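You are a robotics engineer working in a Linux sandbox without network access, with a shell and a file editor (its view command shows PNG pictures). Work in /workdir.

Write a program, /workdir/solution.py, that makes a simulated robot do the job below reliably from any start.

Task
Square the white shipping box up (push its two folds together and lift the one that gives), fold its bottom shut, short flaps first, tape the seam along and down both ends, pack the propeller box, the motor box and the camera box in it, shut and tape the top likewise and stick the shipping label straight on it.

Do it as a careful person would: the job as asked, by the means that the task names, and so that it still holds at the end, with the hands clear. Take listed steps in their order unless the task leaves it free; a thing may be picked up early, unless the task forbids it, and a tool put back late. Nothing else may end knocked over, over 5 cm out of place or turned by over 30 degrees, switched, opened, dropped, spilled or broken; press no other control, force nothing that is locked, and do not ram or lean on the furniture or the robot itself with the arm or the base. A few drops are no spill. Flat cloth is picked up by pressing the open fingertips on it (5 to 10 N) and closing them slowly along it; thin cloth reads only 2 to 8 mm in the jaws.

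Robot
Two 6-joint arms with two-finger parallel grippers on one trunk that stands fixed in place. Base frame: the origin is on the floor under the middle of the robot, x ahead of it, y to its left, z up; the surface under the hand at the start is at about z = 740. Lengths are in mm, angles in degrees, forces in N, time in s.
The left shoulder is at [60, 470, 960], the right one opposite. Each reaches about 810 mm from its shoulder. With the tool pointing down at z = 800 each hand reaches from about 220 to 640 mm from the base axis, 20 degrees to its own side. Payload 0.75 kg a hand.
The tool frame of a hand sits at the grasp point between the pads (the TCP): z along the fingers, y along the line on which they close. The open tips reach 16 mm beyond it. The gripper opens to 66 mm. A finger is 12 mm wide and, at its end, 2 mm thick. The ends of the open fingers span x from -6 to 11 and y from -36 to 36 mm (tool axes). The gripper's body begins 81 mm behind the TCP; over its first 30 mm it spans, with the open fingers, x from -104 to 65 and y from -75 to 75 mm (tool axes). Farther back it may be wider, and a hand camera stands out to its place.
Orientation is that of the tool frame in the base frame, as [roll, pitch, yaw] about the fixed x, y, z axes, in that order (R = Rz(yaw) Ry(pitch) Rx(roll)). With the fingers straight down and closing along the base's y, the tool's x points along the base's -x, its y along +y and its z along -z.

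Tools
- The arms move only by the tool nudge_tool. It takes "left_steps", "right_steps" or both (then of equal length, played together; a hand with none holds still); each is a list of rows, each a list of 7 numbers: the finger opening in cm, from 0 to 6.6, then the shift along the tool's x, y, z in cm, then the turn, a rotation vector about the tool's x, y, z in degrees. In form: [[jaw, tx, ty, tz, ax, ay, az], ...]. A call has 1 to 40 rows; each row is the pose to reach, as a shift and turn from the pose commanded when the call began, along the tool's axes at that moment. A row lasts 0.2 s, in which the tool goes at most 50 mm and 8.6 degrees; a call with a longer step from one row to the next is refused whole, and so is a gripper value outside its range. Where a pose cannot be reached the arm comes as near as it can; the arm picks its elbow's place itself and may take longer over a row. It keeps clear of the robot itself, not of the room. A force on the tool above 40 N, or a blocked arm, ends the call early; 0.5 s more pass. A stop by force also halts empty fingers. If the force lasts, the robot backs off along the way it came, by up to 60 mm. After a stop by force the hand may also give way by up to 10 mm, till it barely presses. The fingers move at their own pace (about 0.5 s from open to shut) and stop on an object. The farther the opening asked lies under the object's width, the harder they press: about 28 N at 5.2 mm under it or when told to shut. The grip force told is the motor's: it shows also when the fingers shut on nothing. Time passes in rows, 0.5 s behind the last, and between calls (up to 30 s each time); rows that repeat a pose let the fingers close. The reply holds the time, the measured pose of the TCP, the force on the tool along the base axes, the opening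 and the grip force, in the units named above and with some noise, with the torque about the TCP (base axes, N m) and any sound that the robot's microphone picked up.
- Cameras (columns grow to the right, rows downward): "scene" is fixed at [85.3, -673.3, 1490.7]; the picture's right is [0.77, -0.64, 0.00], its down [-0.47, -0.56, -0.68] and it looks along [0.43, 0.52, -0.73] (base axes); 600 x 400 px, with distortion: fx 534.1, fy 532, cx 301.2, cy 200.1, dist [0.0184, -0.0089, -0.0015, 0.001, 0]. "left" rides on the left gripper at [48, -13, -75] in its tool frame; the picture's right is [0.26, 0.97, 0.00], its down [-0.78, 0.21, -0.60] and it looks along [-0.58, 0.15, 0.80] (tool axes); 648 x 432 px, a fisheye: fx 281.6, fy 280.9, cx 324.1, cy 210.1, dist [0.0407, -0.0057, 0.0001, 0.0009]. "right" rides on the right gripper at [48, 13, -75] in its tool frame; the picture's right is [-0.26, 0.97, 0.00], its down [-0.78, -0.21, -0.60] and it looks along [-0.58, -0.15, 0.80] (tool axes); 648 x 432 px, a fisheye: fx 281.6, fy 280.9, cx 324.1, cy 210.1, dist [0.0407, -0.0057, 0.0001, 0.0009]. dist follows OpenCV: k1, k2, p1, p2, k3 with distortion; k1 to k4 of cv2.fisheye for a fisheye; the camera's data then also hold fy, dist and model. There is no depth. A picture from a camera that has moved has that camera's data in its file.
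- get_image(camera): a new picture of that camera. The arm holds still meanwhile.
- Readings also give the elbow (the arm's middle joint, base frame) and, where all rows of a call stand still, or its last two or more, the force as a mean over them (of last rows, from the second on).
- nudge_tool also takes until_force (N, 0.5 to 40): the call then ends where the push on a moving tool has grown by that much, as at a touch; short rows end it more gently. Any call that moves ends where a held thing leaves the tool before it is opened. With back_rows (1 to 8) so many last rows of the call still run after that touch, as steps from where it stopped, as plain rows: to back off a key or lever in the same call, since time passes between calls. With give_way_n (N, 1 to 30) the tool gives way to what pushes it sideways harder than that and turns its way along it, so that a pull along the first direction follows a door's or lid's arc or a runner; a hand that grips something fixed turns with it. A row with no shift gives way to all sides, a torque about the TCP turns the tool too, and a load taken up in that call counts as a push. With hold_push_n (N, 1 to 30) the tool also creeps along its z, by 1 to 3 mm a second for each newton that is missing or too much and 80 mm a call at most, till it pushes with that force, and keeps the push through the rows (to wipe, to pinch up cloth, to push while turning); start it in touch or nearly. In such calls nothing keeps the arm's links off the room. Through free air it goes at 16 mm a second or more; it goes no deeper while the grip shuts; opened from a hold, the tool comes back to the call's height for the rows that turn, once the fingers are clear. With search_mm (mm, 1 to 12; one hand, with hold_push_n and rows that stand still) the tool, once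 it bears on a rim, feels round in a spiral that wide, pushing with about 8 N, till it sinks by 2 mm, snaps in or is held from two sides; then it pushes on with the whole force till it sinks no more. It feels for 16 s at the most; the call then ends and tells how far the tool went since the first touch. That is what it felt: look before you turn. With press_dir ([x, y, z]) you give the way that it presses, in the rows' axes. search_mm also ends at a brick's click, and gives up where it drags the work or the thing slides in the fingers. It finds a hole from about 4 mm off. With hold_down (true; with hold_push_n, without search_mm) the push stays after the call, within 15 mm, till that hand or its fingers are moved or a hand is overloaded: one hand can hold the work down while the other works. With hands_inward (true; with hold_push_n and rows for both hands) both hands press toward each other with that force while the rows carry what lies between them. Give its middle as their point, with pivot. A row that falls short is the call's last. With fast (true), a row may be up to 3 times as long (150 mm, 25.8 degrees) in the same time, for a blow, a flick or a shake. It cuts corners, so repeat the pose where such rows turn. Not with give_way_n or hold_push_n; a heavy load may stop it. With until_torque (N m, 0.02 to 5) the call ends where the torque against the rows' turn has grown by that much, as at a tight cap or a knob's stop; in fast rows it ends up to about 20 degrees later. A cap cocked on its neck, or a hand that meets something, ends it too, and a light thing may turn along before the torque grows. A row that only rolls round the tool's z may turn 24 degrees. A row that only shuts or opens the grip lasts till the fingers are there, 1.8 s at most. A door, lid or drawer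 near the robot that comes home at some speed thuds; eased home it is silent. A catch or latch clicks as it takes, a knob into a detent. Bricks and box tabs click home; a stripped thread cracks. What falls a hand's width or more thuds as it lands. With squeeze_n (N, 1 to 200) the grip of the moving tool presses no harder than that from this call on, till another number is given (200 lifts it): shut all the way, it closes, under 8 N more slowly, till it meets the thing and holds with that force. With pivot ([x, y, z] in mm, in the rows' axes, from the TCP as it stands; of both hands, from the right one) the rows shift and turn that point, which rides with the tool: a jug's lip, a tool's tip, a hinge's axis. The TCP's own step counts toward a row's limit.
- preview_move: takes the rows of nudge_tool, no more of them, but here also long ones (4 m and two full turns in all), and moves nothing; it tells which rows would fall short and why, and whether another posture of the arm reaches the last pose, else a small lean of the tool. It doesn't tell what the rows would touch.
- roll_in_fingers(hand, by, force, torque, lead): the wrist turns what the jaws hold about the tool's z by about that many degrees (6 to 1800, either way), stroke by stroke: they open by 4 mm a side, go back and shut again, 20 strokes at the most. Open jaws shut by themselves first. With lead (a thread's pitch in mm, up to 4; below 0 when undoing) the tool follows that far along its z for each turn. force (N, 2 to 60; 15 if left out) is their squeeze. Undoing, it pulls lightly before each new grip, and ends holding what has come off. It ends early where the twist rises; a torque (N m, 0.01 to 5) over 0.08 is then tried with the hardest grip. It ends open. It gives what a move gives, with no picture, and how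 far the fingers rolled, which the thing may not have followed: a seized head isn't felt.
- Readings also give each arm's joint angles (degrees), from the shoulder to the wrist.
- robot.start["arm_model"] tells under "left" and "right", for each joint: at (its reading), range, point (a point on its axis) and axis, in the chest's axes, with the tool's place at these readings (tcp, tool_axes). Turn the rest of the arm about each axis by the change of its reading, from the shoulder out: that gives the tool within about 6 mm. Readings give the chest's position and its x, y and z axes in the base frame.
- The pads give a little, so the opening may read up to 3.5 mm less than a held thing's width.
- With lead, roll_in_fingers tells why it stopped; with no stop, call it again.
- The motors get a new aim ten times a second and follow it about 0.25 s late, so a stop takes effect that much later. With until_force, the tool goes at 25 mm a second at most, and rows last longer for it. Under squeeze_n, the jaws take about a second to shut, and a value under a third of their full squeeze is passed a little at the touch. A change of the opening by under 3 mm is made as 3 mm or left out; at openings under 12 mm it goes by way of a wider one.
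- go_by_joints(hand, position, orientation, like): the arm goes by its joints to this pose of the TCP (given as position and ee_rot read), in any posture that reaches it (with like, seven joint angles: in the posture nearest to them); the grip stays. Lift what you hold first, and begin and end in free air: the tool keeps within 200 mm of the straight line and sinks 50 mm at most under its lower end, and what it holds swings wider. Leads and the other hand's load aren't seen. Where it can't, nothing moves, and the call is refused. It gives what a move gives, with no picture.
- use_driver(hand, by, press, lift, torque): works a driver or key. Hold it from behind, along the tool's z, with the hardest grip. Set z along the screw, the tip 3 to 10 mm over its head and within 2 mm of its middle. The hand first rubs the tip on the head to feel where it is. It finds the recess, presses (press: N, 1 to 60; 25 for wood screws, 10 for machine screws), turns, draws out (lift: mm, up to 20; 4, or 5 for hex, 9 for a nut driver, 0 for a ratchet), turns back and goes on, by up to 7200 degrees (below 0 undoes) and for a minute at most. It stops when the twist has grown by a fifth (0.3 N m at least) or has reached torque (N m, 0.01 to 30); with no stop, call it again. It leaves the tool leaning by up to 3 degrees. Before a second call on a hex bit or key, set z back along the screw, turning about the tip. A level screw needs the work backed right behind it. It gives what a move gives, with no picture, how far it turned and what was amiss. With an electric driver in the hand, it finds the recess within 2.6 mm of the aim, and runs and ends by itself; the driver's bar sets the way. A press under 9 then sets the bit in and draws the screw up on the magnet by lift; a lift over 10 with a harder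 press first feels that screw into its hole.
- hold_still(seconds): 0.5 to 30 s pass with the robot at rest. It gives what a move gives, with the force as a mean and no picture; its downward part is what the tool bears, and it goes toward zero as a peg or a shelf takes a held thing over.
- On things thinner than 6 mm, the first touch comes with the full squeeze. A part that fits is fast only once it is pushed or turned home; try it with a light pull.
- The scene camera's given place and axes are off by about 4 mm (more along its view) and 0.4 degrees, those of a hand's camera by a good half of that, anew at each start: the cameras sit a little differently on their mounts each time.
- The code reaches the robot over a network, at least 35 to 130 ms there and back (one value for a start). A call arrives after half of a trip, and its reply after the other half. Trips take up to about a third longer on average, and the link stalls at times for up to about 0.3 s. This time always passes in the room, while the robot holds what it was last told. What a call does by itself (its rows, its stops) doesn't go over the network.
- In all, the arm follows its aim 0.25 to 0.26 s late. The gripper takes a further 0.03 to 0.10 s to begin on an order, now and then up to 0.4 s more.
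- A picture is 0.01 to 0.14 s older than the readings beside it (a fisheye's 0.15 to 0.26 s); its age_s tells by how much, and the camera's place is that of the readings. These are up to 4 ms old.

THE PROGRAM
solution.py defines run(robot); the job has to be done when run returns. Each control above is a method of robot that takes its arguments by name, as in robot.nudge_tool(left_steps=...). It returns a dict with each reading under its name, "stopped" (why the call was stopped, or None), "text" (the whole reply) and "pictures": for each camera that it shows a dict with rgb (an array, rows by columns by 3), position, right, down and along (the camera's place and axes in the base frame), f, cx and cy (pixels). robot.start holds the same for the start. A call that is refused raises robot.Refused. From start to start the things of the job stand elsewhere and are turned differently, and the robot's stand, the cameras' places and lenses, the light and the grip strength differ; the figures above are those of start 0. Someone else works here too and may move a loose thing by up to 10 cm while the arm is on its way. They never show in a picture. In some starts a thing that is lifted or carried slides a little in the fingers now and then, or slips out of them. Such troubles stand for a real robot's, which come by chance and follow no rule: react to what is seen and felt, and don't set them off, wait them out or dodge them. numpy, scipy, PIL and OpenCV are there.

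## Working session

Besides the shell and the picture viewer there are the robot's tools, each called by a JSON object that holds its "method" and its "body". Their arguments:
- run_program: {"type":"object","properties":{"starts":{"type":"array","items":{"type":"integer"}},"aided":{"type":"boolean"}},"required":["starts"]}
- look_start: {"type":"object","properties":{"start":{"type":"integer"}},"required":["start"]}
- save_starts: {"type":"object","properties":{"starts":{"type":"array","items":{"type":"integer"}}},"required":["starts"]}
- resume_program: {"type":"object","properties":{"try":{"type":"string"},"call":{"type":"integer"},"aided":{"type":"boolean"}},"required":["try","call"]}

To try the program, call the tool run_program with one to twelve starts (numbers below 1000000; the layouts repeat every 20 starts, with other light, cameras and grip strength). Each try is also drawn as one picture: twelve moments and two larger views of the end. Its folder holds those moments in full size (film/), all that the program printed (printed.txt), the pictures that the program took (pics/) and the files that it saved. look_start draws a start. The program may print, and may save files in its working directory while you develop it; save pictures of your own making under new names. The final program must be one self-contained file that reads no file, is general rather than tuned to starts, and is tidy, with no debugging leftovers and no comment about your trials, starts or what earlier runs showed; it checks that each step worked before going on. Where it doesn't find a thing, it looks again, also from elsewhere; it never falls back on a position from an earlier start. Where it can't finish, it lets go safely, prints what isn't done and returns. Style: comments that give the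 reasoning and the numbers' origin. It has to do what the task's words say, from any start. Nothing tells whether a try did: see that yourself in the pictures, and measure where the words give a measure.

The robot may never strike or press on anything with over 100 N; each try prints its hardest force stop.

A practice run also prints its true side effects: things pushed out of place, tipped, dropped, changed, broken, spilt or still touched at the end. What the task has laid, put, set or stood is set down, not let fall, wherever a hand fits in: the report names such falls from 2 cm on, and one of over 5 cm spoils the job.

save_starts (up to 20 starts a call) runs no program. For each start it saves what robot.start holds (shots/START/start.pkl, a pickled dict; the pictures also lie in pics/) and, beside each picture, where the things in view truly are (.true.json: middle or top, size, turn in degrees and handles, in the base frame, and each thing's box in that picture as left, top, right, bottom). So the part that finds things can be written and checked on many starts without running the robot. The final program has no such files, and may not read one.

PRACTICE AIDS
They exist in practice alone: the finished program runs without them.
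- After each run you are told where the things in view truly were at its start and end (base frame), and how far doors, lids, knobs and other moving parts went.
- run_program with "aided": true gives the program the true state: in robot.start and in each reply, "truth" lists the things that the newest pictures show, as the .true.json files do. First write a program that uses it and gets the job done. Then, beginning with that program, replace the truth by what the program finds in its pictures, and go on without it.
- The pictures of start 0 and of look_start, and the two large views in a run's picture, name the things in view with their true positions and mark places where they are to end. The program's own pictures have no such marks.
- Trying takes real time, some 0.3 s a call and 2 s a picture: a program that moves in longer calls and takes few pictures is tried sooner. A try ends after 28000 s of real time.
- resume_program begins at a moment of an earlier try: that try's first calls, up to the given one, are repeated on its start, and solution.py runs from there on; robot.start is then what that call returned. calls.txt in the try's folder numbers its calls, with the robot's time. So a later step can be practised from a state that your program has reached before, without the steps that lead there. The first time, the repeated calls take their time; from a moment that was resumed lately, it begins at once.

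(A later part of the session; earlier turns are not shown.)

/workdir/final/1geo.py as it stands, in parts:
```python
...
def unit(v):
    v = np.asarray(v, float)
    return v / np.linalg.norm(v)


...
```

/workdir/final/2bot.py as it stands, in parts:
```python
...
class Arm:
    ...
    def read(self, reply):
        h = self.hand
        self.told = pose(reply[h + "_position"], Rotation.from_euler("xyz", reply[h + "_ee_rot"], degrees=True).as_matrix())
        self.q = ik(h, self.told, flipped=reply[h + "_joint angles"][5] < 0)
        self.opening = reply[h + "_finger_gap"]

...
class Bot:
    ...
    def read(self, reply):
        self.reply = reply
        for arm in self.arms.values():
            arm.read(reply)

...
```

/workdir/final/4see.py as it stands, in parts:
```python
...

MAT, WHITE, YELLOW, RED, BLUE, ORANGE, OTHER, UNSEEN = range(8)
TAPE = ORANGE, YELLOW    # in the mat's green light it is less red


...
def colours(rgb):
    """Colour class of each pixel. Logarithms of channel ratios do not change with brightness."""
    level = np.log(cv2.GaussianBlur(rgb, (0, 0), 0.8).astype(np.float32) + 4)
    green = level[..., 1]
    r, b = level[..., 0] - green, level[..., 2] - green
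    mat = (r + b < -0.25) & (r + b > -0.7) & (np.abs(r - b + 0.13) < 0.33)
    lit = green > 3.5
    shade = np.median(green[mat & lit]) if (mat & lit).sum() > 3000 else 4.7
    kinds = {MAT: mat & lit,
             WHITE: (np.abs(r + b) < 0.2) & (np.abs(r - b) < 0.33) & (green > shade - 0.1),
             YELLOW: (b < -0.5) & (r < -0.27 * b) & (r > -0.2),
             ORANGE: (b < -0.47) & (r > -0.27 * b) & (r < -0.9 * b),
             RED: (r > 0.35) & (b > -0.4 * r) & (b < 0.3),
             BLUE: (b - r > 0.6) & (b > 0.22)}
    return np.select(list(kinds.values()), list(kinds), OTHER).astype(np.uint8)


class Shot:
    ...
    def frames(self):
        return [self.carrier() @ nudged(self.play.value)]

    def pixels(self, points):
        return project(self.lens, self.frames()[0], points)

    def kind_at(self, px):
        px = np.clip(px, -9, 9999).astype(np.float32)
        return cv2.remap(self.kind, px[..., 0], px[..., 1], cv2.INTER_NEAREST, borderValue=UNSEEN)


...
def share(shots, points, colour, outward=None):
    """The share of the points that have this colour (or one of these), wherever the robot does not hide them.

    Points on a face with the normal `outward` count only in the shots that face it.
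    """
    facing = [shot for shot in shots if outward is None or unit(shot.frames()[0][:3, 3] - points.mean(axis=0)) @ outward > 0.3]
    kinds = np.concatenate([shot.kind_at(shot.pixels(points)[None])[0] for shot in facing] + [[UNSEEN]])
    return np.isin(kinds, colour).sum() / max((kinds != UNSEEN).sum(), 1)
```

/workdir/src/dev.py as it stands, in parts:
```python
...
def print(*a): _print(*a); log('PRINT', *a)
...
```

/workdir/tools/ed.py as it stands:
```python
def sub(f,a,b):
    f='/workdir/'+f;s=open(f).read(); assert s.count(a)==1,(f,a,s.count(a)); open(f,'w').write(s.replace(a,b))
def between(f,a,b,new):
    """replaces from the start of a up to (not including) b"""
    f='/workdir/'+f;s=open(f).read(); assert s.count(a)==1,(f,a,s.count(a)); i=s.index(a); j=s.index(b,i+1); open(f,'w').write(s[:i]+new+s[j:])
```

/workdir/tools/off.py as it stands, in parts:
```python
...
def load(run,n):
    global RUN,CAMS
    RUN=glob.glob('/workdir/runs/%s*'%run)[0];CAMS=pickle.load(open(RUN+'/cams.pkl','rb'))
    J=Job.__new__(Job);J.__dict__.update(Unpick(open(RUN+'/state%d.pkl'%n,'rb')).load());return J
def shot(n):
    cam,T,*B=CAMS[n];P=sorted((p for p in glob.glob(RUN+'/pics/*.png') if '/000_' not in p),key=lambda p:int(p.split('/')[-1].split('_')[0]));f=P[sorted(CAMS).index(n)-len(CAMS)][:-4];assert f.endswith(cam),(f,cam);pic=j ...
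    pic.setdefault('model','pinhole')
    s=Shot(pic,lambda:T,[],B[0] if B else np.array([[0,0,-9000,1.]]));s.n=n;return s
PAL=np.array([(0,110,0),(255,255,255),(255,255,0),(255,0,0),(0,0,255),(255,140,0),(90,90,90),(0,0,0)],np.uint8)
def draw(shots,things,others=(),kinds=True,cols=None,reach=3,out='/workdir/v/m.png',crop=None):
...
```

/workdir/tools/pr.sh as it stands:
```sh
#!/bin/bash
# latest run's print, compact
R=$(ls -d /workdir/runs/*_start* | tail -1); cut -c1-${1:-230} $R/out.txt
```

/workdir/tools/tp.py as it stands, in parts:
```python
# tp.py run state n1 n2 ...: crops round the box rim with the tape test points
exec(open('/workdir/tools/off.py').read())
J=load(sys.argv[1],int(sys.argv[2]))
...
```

{"method": "resume_program", "body": {"try": "069_start30", "call": 266, "aided": true}}

```text
start 30: the program ran to its end; ended at 597 s after 91 calls; force stops 0; side effects: none; picture: runs/072_start30/film.png
truly, at the start (base frame, mm): white shipping box middle [383.0, -180.0, 742.0], turned -90.0 degrees; propeller box middle [393.0, 55.0, 755.0], turned -88.0 degrees; white shipping box inside top [338.0, -180.0, 818.0], turned -90.0 degrees; motor box middle [300.0, 5.0, 760.0], turned -86.0 degrees; camera box middle [284.0, 125.0, 757.0], turned -41.0 degrees; shipping label middle [515.0, 85.0, 815.0], turned -90.0 degrees; white shipping box back wall middle [383.0, -330.0, 751.0], turned to 178.0 degrees (shut 90.0, open 0.0); white shipping box back top flap middle [472.0, -330.0, 751.0], turned to 0.0 degrees (shut 90.0, open 0.0); white shipping box right wall middle [383.0, -365.0, 744.0], turned to 2.0 degrees (shut 90.0, open 0.0); white shipping box right top flap middle [468.0, -365.0, 744.0], turned to -0.0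 degrees (shut 90.0, open 0.0); white shipping box back bottom flap middle [294.0, -330.0, 751.0], turned to 0.0 degrees (shut 90.0, open 0.0); white shipping box right bottom flap middle [298.0, -365.0, 744.0], turned to -0.0 degrees (shut 90.0, open 0.0); white shipping box front top flap middle [472.0, -180.0, 742.0], turned to 0.0 degrees (shut 90.0, open 0.0); white shipping box left wall middle [383.0, -145.0, 748.0], turned to 2.0 degrees (shut 90.0, open 0.0); white shipping box left top flap middle [468.0, -145.0, 748.0], turned to 0.0 degrees (shut 90.0, open 0.0); white shipping box front bottom flap middle [294.0, -180.0, 742.0], turned to 0.0 degrees (shut 90.0, open 0.0)
truly, at the end (base frame, mm): white shipping box middle [305.0, -111.0, 866.0], turned -42.0 degrees; propeller box middle [310.0, 281.0, 755.0], turned 0.0 degrees; white shipping box inside top [357.0, -54.0, 911.0], turned -42.0 degrees; motor box middle [450.0, 282.0, 760.0], turned 1.0 degrees; camera box middle [272.0, 203.0, 757.0], turned 0.0 degrees; shipping label middle [515.0, 85.0, 815.0], turned -90.0 degrees; white shipping box right bottom flap middle [415.0, -104.0, 913.0], turned to 90.0 degrees (shut 90.0, open 0.0); white shipping box left bottom flap middle [303.0, -8.0, 913.0], turned to 90.0 degrees (shut 90.0, open 0.0); white shipping box left wall middle [276.0, 19.0, 866.0], turned to 87.4 degrees (shut 90.0, open 0.0); white shipping box front bottom flap middle [331.0, -83.0, 917.0], turned to 90.3 degrees (shut 90.0, open 0.0); white shipping box right wall middle [442.0, -131.0, 866.0], turned to 87.4 degrees (shut 90.0, open 0.0); white shipping box back bottom flap middle [387.0, -30.0, 917.0], turned to 90.3 degrees (shut 90.0, open 0.0); white shipping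 box back wall middle [413.0, -1.0, 866.0], turned to 92.6 degrees (shut 90.0, open 0.0); white shipping box left top flap middle [276.0, 19.0, 782.0], turned to 0.0 degrees (shut 90.0, open 0.0); white shipping box right top flap middle [442.0, -131.0, 782.0], turned to -0.0 degrees (shut 90.0, open 0.0); white shipping box front top flap middle [306.0, -110.0, 778.0], turned to 1.8 degrees (shut 90.0, open 0.0)
truly, parts that move: white shipping box back wall turns from 90 (shut) to 0 (open) degrees: 178 at the start, 92.6 to 178 on the way, 92.6 at the end; white shipping box back top flap turns from 90 (shut) to 0 (open) degrees: 0 at the start, 0 to 0 on the way, 0 at the end; white shipping box right wall turns from 90 (shut) to 0 (open) degrees: 2 at the start, 2 to 87.4 on the way, 87.4 at the end; white shipping box right top flap turns from 90 (shut) to 0 (open) degrees: -0 at the start, -0 to -0 on the way, -0 at the end; white shipping box back bottom flap turns from 90 (shut) to 0 (open) degrees: 0 at the start, 0 to 90.3 on the way, 90.3 at the end; white shipping box right bottom flap turns from 90 (shut) to 0 (open) degrees: -0 at the start, -0 to 90.1 on the way, 90 at the end; white shipping box front top flap turns from 90 (shut) to 0 (open) degrees: 0 at the start, 0 to 2 on the way, 1.8 at the end; white shipping box left wall turns from 90 (shut) to 0 (open) degrees: 2 at the start, 2 to 87.4 on the way, 87.4 at the end
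```

```bash
cd /workdir && tools/pr.sh 220 | sed 's/  */ /g'
```

```text
STEP 266 tape the bottom t=0 cpu=0
 266 pick tape g room 34 ()
 278 tape shippi room 26 (55, 25)
 291 goal [ 0. -150. -55.] read [ -1.3 -148.7 -57.2] true [ 4.2 -144.7 -56.2] twist [ 0.2 -0.4 0. ] F [-11. 4. -6.] box [0. 0.] gap 21.8
 295 goal [ 0. -133. -58.] read [ 1.7 -133.5 -57. ] true [ 7.6 -131.1 -57.4] twist [-0.3 -0.4 0. ] F [14. -7. -4.] box [0. 0.] gap 21.8
 297 goal [ 0. -121. -58.] read [ 1.1 -120.9 -57.4] true [ 6.9 -124.1 -60.6] twist [-2.4 -0.5 -0. ] F [ 12. -11. -4.] box [0. 0.] gap 22.1
 299 goal [ 0. -120. 0.] read [ -0.4 -117.5 4.1] true [ 6.7 -124.6 0. ] twist [-3.6 -1. 0.1] F [ 0. -3. -11.] box [0. 0.] gap 22.1 298:rip, rip
 301 goal [ -0. -120. 16.] read [ 0. -110.6 16.1] true [ 6.8 -114.2 14.4] twist [-2.4 -0.9 0.3] F [ 2. -3. -10.] box [0. 0.] gap 22.1
 303 goal [ -0. -110. 16.] read [ -0.9 -110.1 16.9] true [ 4.1 -111.5 15.9] twist [-1.4 -0.7 0.3] F [-1. -3. -0.] box [0. 0.] gap 21.8
 305 goal [ 0. -105. 12.] read [ 0.3 -109.7 16.6] true [ 6.5 -111. 15.6] twist [-1.3 -1. 0.5] F [ 1. -5. 5.] box [0. 0.] gap 21.8 304:rip
 307 goal [ 0. -62. 12.] read [ 2.6 -59.8 17.9] true [ 8.8 -64.5 17.6] twist [-2.4 -1. 0.6] F [-7. -4. 1.] box [0. 0.] gap 21.8 306:rip
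 312 goal [-0. 85. 11.] read [ 1.1 84.8 18.4] true [ 5.6 81.5 16.5] twist [-2. -0.7 0.4] F [-9. -9. -0.] box [0. 0.] gap 21.8 311:rip, rip, rip, rip
 314 goal [ 0. 104. 8.] read [ -0.8 105.3 9.1] true [ 3.9 98.7 14.3] twist [-3.3 -0.4 0.8] F [-13. -17. -2.] box [0. 0.] gap 22.1
 316 goal [ 0. 108. 8.] read [ -0.9 106.1 9.3] true [ 3. 98.6 15.4] twist [-3.8 -0.2 0.6] F [-12. -17. -2.] box [0. 0.] gap 22.1
 318 goal [ -0. 112. 8.] read [ -0.9 109.7 9.3] true [ 2.5 102.2 15.4] twist [-3.9 -0.3 0.6] F [-12. -17. -2.] box [0. 0.] gap 22.4 317:rip
 320 goal [ 0. 116. 8.] read [ -1.2 114. 9.1] true [ 2.5 106.4 15.4] twist [-3.9 -0.3 0.6] F [-13. -18. -2.] box [0. 0.] gap 22.4
 322 goal [ -0. 120. 8.] read [ -1. 118.1 9. ] true [ 2.6 110.7 15.4] twist [-3.9 -0.2 0.6] F [-13. -19. -3.] box [0. 0.] gap 22.4
 324 goal [ -0. 124. 8.] read [ -1. 121.8 8.9] true [ 1.9 115.4 13.5] twist [-3.2 -0.2 0.5] F [-12. -18. -1.] box [0. 0.] gap 22.4
 326 goal [ -0. 128. 8.] read [ -4.9 133.7 -3.4] true [ -2.5 135.3 -8.5] twist [ 0.6 -0.1 0.2] F [-13. -18. -8.] box [0. 0.] gap 21.8
 328 goal [ -0. 126. 8.] read [ -0.6 128.4 7.5] true [ 1.9 128. 5.5] twist [ 0.2 -0.1 0.1] F [16. 22. -2.] box [0. 0.] gap 21.8
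 330 goal [ 0. 120. 6.] read [ 3. 121.1 14. ] true [ 4.5 126.7 6.8] twist [ 2.2 0.1 -0.1] F [14. 25. 0.] box [0. 0.] gap 21.8
 332 goal [ 0. 108. -46.] read [ 0.6 107.6 -50.4] true [ -4. 123.1 -66.3] twist [ 6.6 1. -2.3] F [0. 7. 1.] box [-1. -9.] gap 23.1 331:rip
 334 goal [ -0. 130. -46.] read [ -1.1 130. -45.8] true [ -7.6 146.8 -62.7] twist [ 7.1 1.3 -2.8] F [-13. -19. -6.] box [-1. -9.] gap 23.4
 336 goal [ -0. 130. -20.] read [ -1.6 131.3 -20.4] true [ -7.8 145.8 -36.2] twist [ 6.4 1.2 -2.7] F [ -1. -3. -11.] box [-1. -9.] gap 23.4
 338 goal [ -0. 134. 30.] read [ 0.3 136.5 29.8] true [ -5.5 155.6 16.1] twist [ 6.7 1.6 -2.3] F [ 3. 4. -9.] box [-1. -9.] gap 23.4
 heard 339:snap
 340 put tape g room 30 ()
 344 hold tape gun [ 401.1 -698.5 835. ] 22.6 met 0.72 | off [-4.9 -6.5 3. ] yaw 24.0 tilt 7 moved [-0.1 1. 3.2] [0.5 5.6 3.4]
 357 look on flaps [360.2 -57.1 48.1 87. ] fl [90. 90. 91. 89.] met 0.66 | off [ 1.1 -0.6 -0.5] yaw -42.0 tilt 90 BB=90 BW=93 FB=90 LB=90 LW=87 RB=90 RW=87
 tape +.+++++++##.... ###########.... ####################################+
 share (5, 2) 14 0.57
END 357 t=597 cpu=2
```

```bash
cd /workdir && python3 - <<'E'
exec(open('/workdir/tools/ed.py').read())
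sub('final/4see.py','''MAT, WHITE, YELLOW, RED, BLUE, ORANGE, OTHER, UNSEEN = range(8)
TAPE = ORANGE, YELLOW    # in the mat's green light it is less red
''','''MAT, WHITE, YELLOW, RED, BLUE, ORANGE, OTHER, UNSEEN, BROWN = range(9)
TAPE = ORANGE, YELLOW, BROWN    # in the shade it is paler, and in the mat's green light less red
''')
sub('final/4see.py','''             BLUE: (b - r > 0.6) & (b > 0.22)}''','''             BLUE: (b - r > 0.6) & (b > 0.22),
             BROWN: (r - b > 0.42) & (r > 0) & lit}''')
between('final/4see.py','''    """The share of the points that have this colour''','\x00','') if 0 else None
s=open('final/4see.py').read(); i=s.index('    """The share of the points that have this colour')
open('final/4see.py','w').write(s[:i]+'''    """The share of the points that have this colour (or one of these) in some shot, among those that any shot shows.

    Points on a face with the normal `outward` count only in the shots that face it.
    """
    facing = [shot for shot in shots if outward is None or unit(shot.frames()[0][:3, 3] - points.mean(axis=0)) @ outward > 0.3]
    kinds = np.array([shot.kind_at(shot.pixels(points)[None])[0] for shot in facing] + [np.full(len(points), UNSEEN)])
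    return np.isin(kinds, colour).any(axis=0).sum() / max((kinds != UNSEEN).any(axis=0).sum(), 1)
''')
sub('tools/off.py',"(90,90,90),(0,0,0)]","(90,90,90),(0,0,0),(140,80,20)]")
E
grep "err\|survey s" runs/069_start25/out.txt; ls runs/069_start25/film; python3 - <<'E'
exec(open('/workdir/tools/off.py').read())
J=load('069_start25',114)
ns=[n for n in sorted(CAMS) if 96<n<104]; print(ns)
draw([shot(n) for n in ns[:3]],[],kinds=False,cols=3)
E
sed -n 96,114p runs/069_start25/calls.txt | tr '\n' ';'
```

```text
  survey shipping box [355.1 -42.8 -13.6   2.4] 0.83
  err left [-0.4  0.5  0.   3.9  1.4 -0.2  3.  -2.3 -0.5 -0.   0.1]
  err right [ 0.1  0.2 -0.1  1.  -2.6  0.5 -3.2  2.8 -0.4 -0.1 -0.1]
00_0s.png
01_24s.png
02_55s.png
03_86s.png
04_103s.png
05_130s.png
06_168s.png
07_201s.png
08_232s.png
09_271s.png
10_334s.png
11_376s.png
[99, 100, 101]
96 168.4 s get_image;97 171.0 s nudge_tool;98 173.2 s nudge_tool;99 173.3 s get_image;100 173.4 s get_image;101 173.5 s get_image;102 175.4 s nudge_tool;103 176.2 s nudge_tool;104 178.2 s nudge_tool;105 179.6 s nudge_tool;106 181.2 s nudge_tool;107 188.2 s nudge_tool;108 193.2 s nudge_tool;109 195.2 s nudge_tool;110 197.0 s nudge_tool;111 200.9 s nudge_tool;112 201.0 s get_image;113 201.1 s get_image;114 201.2 s get_image;
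```

View /workdir/runs/069_start25/film.png

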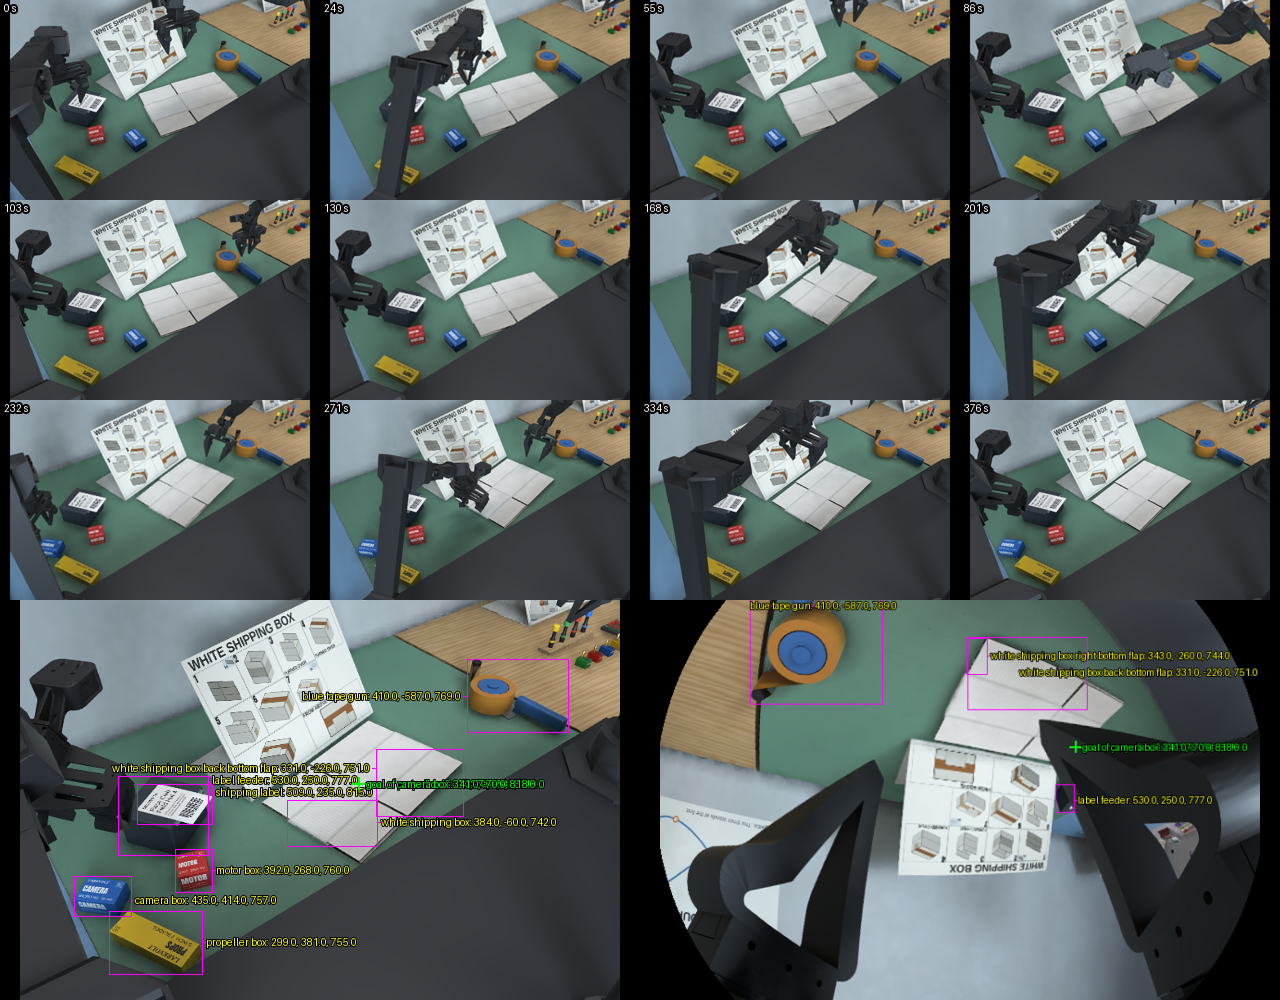

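```bash
cd /workdir; wc -l final/*.py
```

```text
   193 final/1geo.py
   183 final/2bot.py
   252 final/3plan.py
   299 final/4see.py
   231 final/5things.py
   458 final/6acts.py
   160 final/7look.py
   146 final/8plan.py
   254 final/9job.py
  2176 total
```

```bash
cd /workdir; cat final/1geo.py final/2bot.py
```

```text
"""Squares up the flat shipping box, shuts and tapes its bottom, packs it, shuts and tapes its top and labels it.

Lengths are in mm, angles in degrees, forces in N. Poses are 4 x 4 matrices in the base frame.
"""
import collections
import contextlib
import copy
import functools
import itertools

import cv2
import numpy as np
from scipy.spatial.transform import Rotation

X, Y, Z = np.eye(3)
HANDS = ("left", "right")
TABLE = 740.0


class Hindered(Exception):
    """A motion could not be made as planned. The step looks again and has another try."""


class GiveUp(Exception):
    """A step cannot be done."""


class Unknown:
    """Numbers that the pictures have to tell, with what is expected of them beforehand and how surely."""

    def __init__(self, spread, value=0.0):
        self.spread = np.array(spread, float)
        self.expect(value)

    def expect(self, value):
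        self.value = np.zeros(len(self.spread)) + value
        self.expected = self.value.copy()


# ---------------------------------------------------------------------------------------------------------------
# Geometry


def vec(*v):
    return np.array(v, float)


def unit(v):
    v = np.asarray(v, float)
    return v / np.linalg.norm(v)


def sin(deg):
    return np.sin(np.radians(deg))


def cos(deg):
    return np.cos(np.radians(deg))


def rx(deg):
    c, s = cos(deg), sin(deg)
    return np.array([[1, 0, 0], [0, c, -s], [0, s, c]])


def ry(deg):
    c, s = cos(deg), sin(deg)
    return np.array([[c, 0, s], [0, 1, 0], [-s, 0, c]])


def rz(deg):
    c, s = cos(deg), sin(deg)
    return np.array([[c, -s, 0], [s, c, 0], [0, 0, 1]])


def rotv(v):
    """Rotation matrix of a rotation vector."""
    return cv2.Rodrigues(np.radians(np.asarray(v, float)))[0]


def logr(R):
    return Rotation.from_matrix(R).as_rotvec(degrees=True)


def pose(p=(0, 0, 0), R=None):
    T = np.eye(4)
    T[:3, 3] = p
    if R is not None:
        T[:3, :3] = R
    return T


def nudged(v):
    """The pose of a shift and a rotation vector."""
    return pose(v[:3], rotv(v[3:6]))


def shifted(T, d):
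    return pose(T[:3, 3] + np.asarray(d, float), T[:3, :3])


def inv(T):
    return pose(-T[:3, :3].T @ T[:3, 3], T[:3, :3].T)


def apply(T, points):
    return np.asarray(points, float) @ T[:3, :3].T + T[:3, 3]


def axes_zx(z, x):
    """Axes with that z and with x as near to `x` as can be."""
    z = unit(z)
    x = unit(np.asarray(x, float) - z * np.dot(x, z))
    return np.array([x, [z[1] * x[2] - z[2] * x[1], z[2] * x[0] - z[0] * x[2], z[0] * x[1] - z[1] * x[0]], z]).T


def blend(A, B, s):
    return pose(A[:3, 3] + s * (B[:3, 3] - A[:3, 3]), A[:3, :3] @ rotv(s * logr(A[:3, :3].T @ B[:3, :3])))


def gap(A, B):
    """Distance and angle between two poses."""
    cosine = (np.sum(A[:3, :3] * B[:3, :3]) - 1) / 2
    return np.linalg.norm(A[:3, 3] - B[:3, 3]), np.degrees(np.arccos(np.clip(cosine, -1, 1)))


def wrap(angle, period=360.0):
    return (angle + period / 2) % period - period / 2


def heading(v):
    return np.degrees(np.arctan2(v[1], v[0]))


def lean(azimuth, angle):
    """The direction that points down, swung by `angle` toward `azimuth`."""
    return rz(azimuth) @ vec(sin(angle), 0, -cos(angle))


def tip_at(point, z, x, across=3.5):
    """Tool pose with the fingers' end at `point`. That end spans x from -2 to 9; `across` picks the place on it."""
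    R = axes_zx(z, x)
    return pose(np.asarray(point, float) - R @ [across, 0, 16], R)


# ---------------------------------------------------------------------------------------------------------------
# The arms

# Link lengths as they follow from robot.start["arm_model"]; the left arm is the right one's mirror.
SHOULDER = {"left": vec(60, 470, 960), "right": vec(60, -470, 960)}
MIRROR = {"left": vec(-1, 1, 1, -1, 1, -1), "right": np.ones(6)}
UPPER, FORE, HAND = vec(59.55, 0, 300), 300.0, 199.7
# The joints' ranges less a reserve for sag, friction and zero errors; elbow and wrist stay clear of being straight.
Q_MIN, Q_MAX = vec(-120, -95, 22, -168, 8, -168), vec(120, 68, 168, 168, 121, 168)


def other(hand):
    return HANDS[hand == "left"]


def chain(hand, q):
    """Tool pose, and a point on and the direction of each joint's axis."""
    R1 = rz(q[0])
    R2 = R1 @ ry(q[1])
    R3 = R2 @ ry(q[2])
    R4 = R3 @ rz(q[3])
    R6 = R4 @ ry(q[4]) @ rz(q[5])
    s = SHOULDER[hand]
    e = s + R2 @ UPPER
    w = e + R3[:, 2] * FORE
    return (pose(w + R6[:, 2] * HAND, R6), np.array([s, s, e, w, w, w]),
            np.array([Z, R1[:, 1], R1[:, 1], R3[:, 2], R4[:, 1], R6[:, 2]]))


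def fk(hand, q):
    return chain(hand, q)[0]


def ik(hand, T, flipped=False):
    """Elbow-up joint angles for a tool pose. The wrist bends one way only, so no path crosses its singularity."""
    w = T[:3, 3] - T[:3, 2] * HAND - SHOULDER[hand]
    q1 = np.degrees(np.arctan2(w[1], w[0]))
    d, a = np.linalg.norm(w), np.linalg.norm(UPPER)
    bend = np.arccos(np.clip((d * d - a * a - FORE ** 2) / (2 * a * FORE), -1, 1))
    lean = np.arctan2(np.hypot(w[0], w[1]), w[2]) - np.arctan2(FORE * np.sin(bend), a + FORE * np.cos(bend))
    off = np.arctan2(UPPER[0], UPPER[2])
    q2, q3 = np.degrees(lean - off), np.degrees(bend + off)
    W = (rz(q1) @ ry(q2 + q3)).T @ T[:3, :3]
    sign = -1 if flipped else 1
    q4 = np.degrees(np.arctan2(sign * W[1, 2], sign * W[0, 2]))
    q5 = sign * np.degrees(np.arccos(np.clip(W[2, 2], -1, 1)))
    V = (rz(q4) @ ry(q5)).T @ W
    return vec(q1, q2, q3, q4, q5, np.degrees(np.arctan2(V[1, 0], V[0, 0])))


# A joint comes to rest short of its command: by its friction in the way it last turned, and by what its soft
# drive yields to a torque. Both were measured on the arms (degrees; degrees per N m).
FRICTION = vec(0.15, 0.5, 0.42, 0.19, 0.26, 0.2)
FRICTION_PER_NM = vec(0, 0.088, 0, 0, 0, 0)
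YIELD_PER_NM = vec(0.3, 0.205, 0.085, 0.54, 0.25, 1.1)
OPEN = 66.0


def joint_torques(points, axes, at, force, last=5):
    """Torques (N m) that a force at a point puts on the joints up to `last`."""
    torques = np.einsum("ij,ij->i", np.cross(at - points, force), axes) / 1000
    torques[last + 1:] = 0
    return torques


class Arm:
    """One arm. `q` are its joints as read; poses are true ones, corrected by the errors that the pictures showed."""

    def __init__(self, hand):
        self.hand = hand
        # Zero errors of the six joints, then the shift and the tilt of the arm's foot (it dips a little forward).
        self.errors = Unknown([1, 1, 1, 3, 3, 3, 4, 4, 3, 0.3, 0.3], [0] * 9 + [0.1, 0.4])
        self.q = self.told = self.opening = self.cmd = self.goal = self.held = None
        self.way, self.trim, self.push = np.zeros(6), np.zeros(6), np.zeros(3)
        self.jaw = self.jaw_sent = OPEN

    def read(self, reply):
        h = self.hand
        self.told = pose(reply[h + "_position"], Rotation.from_euler("xyz", reply[h + "_ee_rot"], degrees=True).as_matrix())
        self.q = ik(h, self.told, flipped=reply[h + "_joint angles"][5] < 0)
        self.opening = reply[h + "_finger_gap"]

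    def foot(self):
        errors, shoulder = self.errors.value, SHOULDER[self.hand]
        R = rotv([errors[9], errors[10], 0])
        return pose(shoulder + errors[6:9] - R @ shoulder, R)

    def pose_at(self, q):
        return self.foot() @ fk(self.hand, q + self.errors.value[:6])

    def joints_at(self, T):
        return ik(self.hand, inv(self.foot()) @ T) - self.errors.value[:6]

    @property
    def pose(self):
        return self.pose_at(self.q)

    def command(self, q, before, push):
        """The pose to command so that the joints come from `before` to q and press with `push` there."""
        self.way = np.where(np.abs(q - before) > 0.03, np.sign(q - before), self.way)
        T, points, axes = chain(self.hand, q)
        weights = [((points[1] + points[2]) / 2, 0.8, 1), ((points[2] + points[3]) / 2, 0.7, 2), (apply(T, [-12, 0, -110]), 0.9, 5)]
        tip = apply(T, [3.5, 0, 16])
        if self.held:
            weights.append((apply(T @ self.held.in_hand, self.held.middle), self.held.mass, 5))
            tip = apply(T @ self.held.in_hand, self.held.tip)
        torque = sum(joint_torques(points, axes, at, -9.81 * kg * Z, last) for at, kg, last in weights)
        torque -= joint_torques(points, axes, tip, push)
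        friction = FRICTION + FRICTION_PER_NM * np.abs(torque)
        return fk(self.hand, q + self.way * friction - YIELD_PER_NM * torque + self.trim)


def subdivide(starts, paths, step, turn):
    """Cuts the hands' paths alike into pieces of at most `step` mm and `turn` degrees."""
    before, rows = dict(starts), {h: [] for h in paths}
    for k in range(len(next(iter(paths.values())))):
        n = max(int(np.ceil(max(np.array(gap(before[h], paths[h][k])) / [step, turn]) - 1e-3)) for h in paths) or 1
        for h in paths:
            rows[h] += [blend(before[h], paths[h][k], (i + 1) / n) for i in range(n)]
            before[h] = paths[h][k]
    return rows


def as_lists(poses):
    return {h: p if isinstance(p, list) else [p] for h, p in poses.items()}


class Bot:
    """Moves the soft arms to true poses, and presses with them by commanding what the wanted force will bend them."""

    def __init__(self, robot):
        self.robot = robot
        self.arms = {h: Arm(h) for h in HANDS}
        self.read(robot.start)

    def read(self, reply):
        self.reply = reply
        for arm in self.arms.values():
            arm.read(reply)

    def take_over(self, *hands):
        """Rows count from the commanded pose, which no reading tells: command one that holds the arm where it is."""
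        for h in hands:
            arm = self.arms[h]
            arm.way, arm.trim = np.zeros(6), np.zeros(6)
            arm.cmd = arm.command(arm.q, arm.q, arm.push)
            try:
                self.read(self.robot.go_by_joints(
                    hand=h, position=arm.cmd[:3, 3].tolist(), like=np.insert(arm.q * MIRROR[h], 2, 0).tolist(),
                    orientation=Rotation.from_matrix(arm.cmd[:3, :3]).as_euler("xyz", degrees=True).tolist()))
            except self.robot.Refused:
                arm.cmd = arm.told
            arm.goal = arm.pose

    def send(self, commands, wait):
        """Plays commanded poses and then `wait` rows at rest. Gives the reason if the robot stopped on the way."""
        rows = subdivide({h: self.arms[h].cmd for h in commands}, commands, 49, 8.5)
        rows = {h: r + r[-1:] * wait for h, r in rows.items()}
        for first in range(0, len(next(iter(rows.values()))), 40):
            steps = {}
            for h in rows:
                arm, part = self.arms[h], rows[h][first:first + 40]
                shifts = [inv(arm.cmd) @ T for T in part]
                steps[h + "_steps"] = [[arm.jaw / 10, *(D[:3, 3] / 10).tolist(), *logr(D[:3, :3]).tolist()] for D in shifts]
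                arm.cmd, arm.jaw_sent = part[-1], arm.jaw
            self.read(self.robot.nudge_tool(**steps))
            stopped = self.reply["stopped"]
            if stopped:
                self.take_over(*rows)
                return stopped
        return None

    def follow(self, joint_rows, push=None, wait=1):
        """Takes the arms through rows of joint angles; `push` is reached within the first three rows.

        The force is reckoned from the motors, and friction alone can trip its stop: then the rest goes at half speed.
        """
        for _ in range(3):
            commands = {}
            for h, rows in joint_rows.items():
                arm, wanted = self.arms[h], np.asarray((push or {}).get(h, np.zeros(3)), float)
                before, commands[h] = arm.q, []
                for k, q in enumerate(rows):
                    share = min(1.0, (k + 1) / min(3, len(rows)))
                    commands[h].append(arm.command(q, before, arm.push + share * (wanted - arm.push)))
                    before = np.where(np.abs(q - before) > 0.03, q, before)
                arm.goal, arm.push = arm.pose_at(rows[-1]), wanted
            stopped = self.send(commands, wait)
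            for arm in self.arms.values():
                if arm.held and arm.opening < arm.held.width - 8:
                    raise Hindered(f"the {arm.held.name} has left the fingers")
            if not stopped:
                return
            k = np.argmin(sum(np.abs(np.array(rows) - self.arms[h].q).sum(axis=1) for h, rows in joint_rows.items()))
            rest = {h: [self.arms[h].q] + rows[k:] for h, rows in joint_rows.items()}
            joint_rows = {h: [q for a, b in zip(rows, rows[1:]) for q in ((a + b) / 2, b)] for h, rows in rest.items()}
        raise Hindered(stopped)

    def move(self, step=25, turn=6, push=None, wait=1, **poses):
        """Moves the hands on straight lines through one pose each, or through lists of as many poses."""
        rows = subdivide({h: self.arms[h].goal for h in poses}, as_lists(poses), step, turn)
        self.follow({h: [self.arms[h].joints_at(T) for T in rows[h]] for h in rows}, push, wait)

    def settle(self, *hands, tolerance=1.0):
        """In free air: trims the commands until the hands are where they were sent. Straight moves keep the trim."""
        for _ in range(5):
            commands = {}
            for h in hands:
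                arm = self.arms[h]
                far, turned = gap(arm.pose, arm.goal)
                if far > tolerance or turned > 0.7 * tolerance:
                    q = arm.joints_at(arm.goal)
                    short = q - arm.q
                    arm.trim = np.clip(arm.trim + np.where(short * arm.way > 0, 0.9, 0.4) * short * (np.abs(short) > 0.03), -2, 2)
                    commands[h] = [arm.command(q, arm.q, arm.push)]
            if not commands:
                return
            if self.send(commands, wait=0):
                raise Hindered("a hand met something")

    def jaws(self, **openings):
        """Sets the openings that the jaws take with the next move."""
        for h, opening in openings.items():
            self.arms[h].jaw = opening

    def grip(self, **openings):
        """Opens or shuts the jaws with the hands still. Card that gives way can stop the call; then it is repeated."""
        self.jaws(**openings)
        still = {h: [self.arms[h].cmd] for h in openings if openings[h] != self.arms[h].jaw_sent}
        if still and self.send(still, wait=2):
            self.send({h: [self.arms[h].cmd] for h in still}, wait=2)
```

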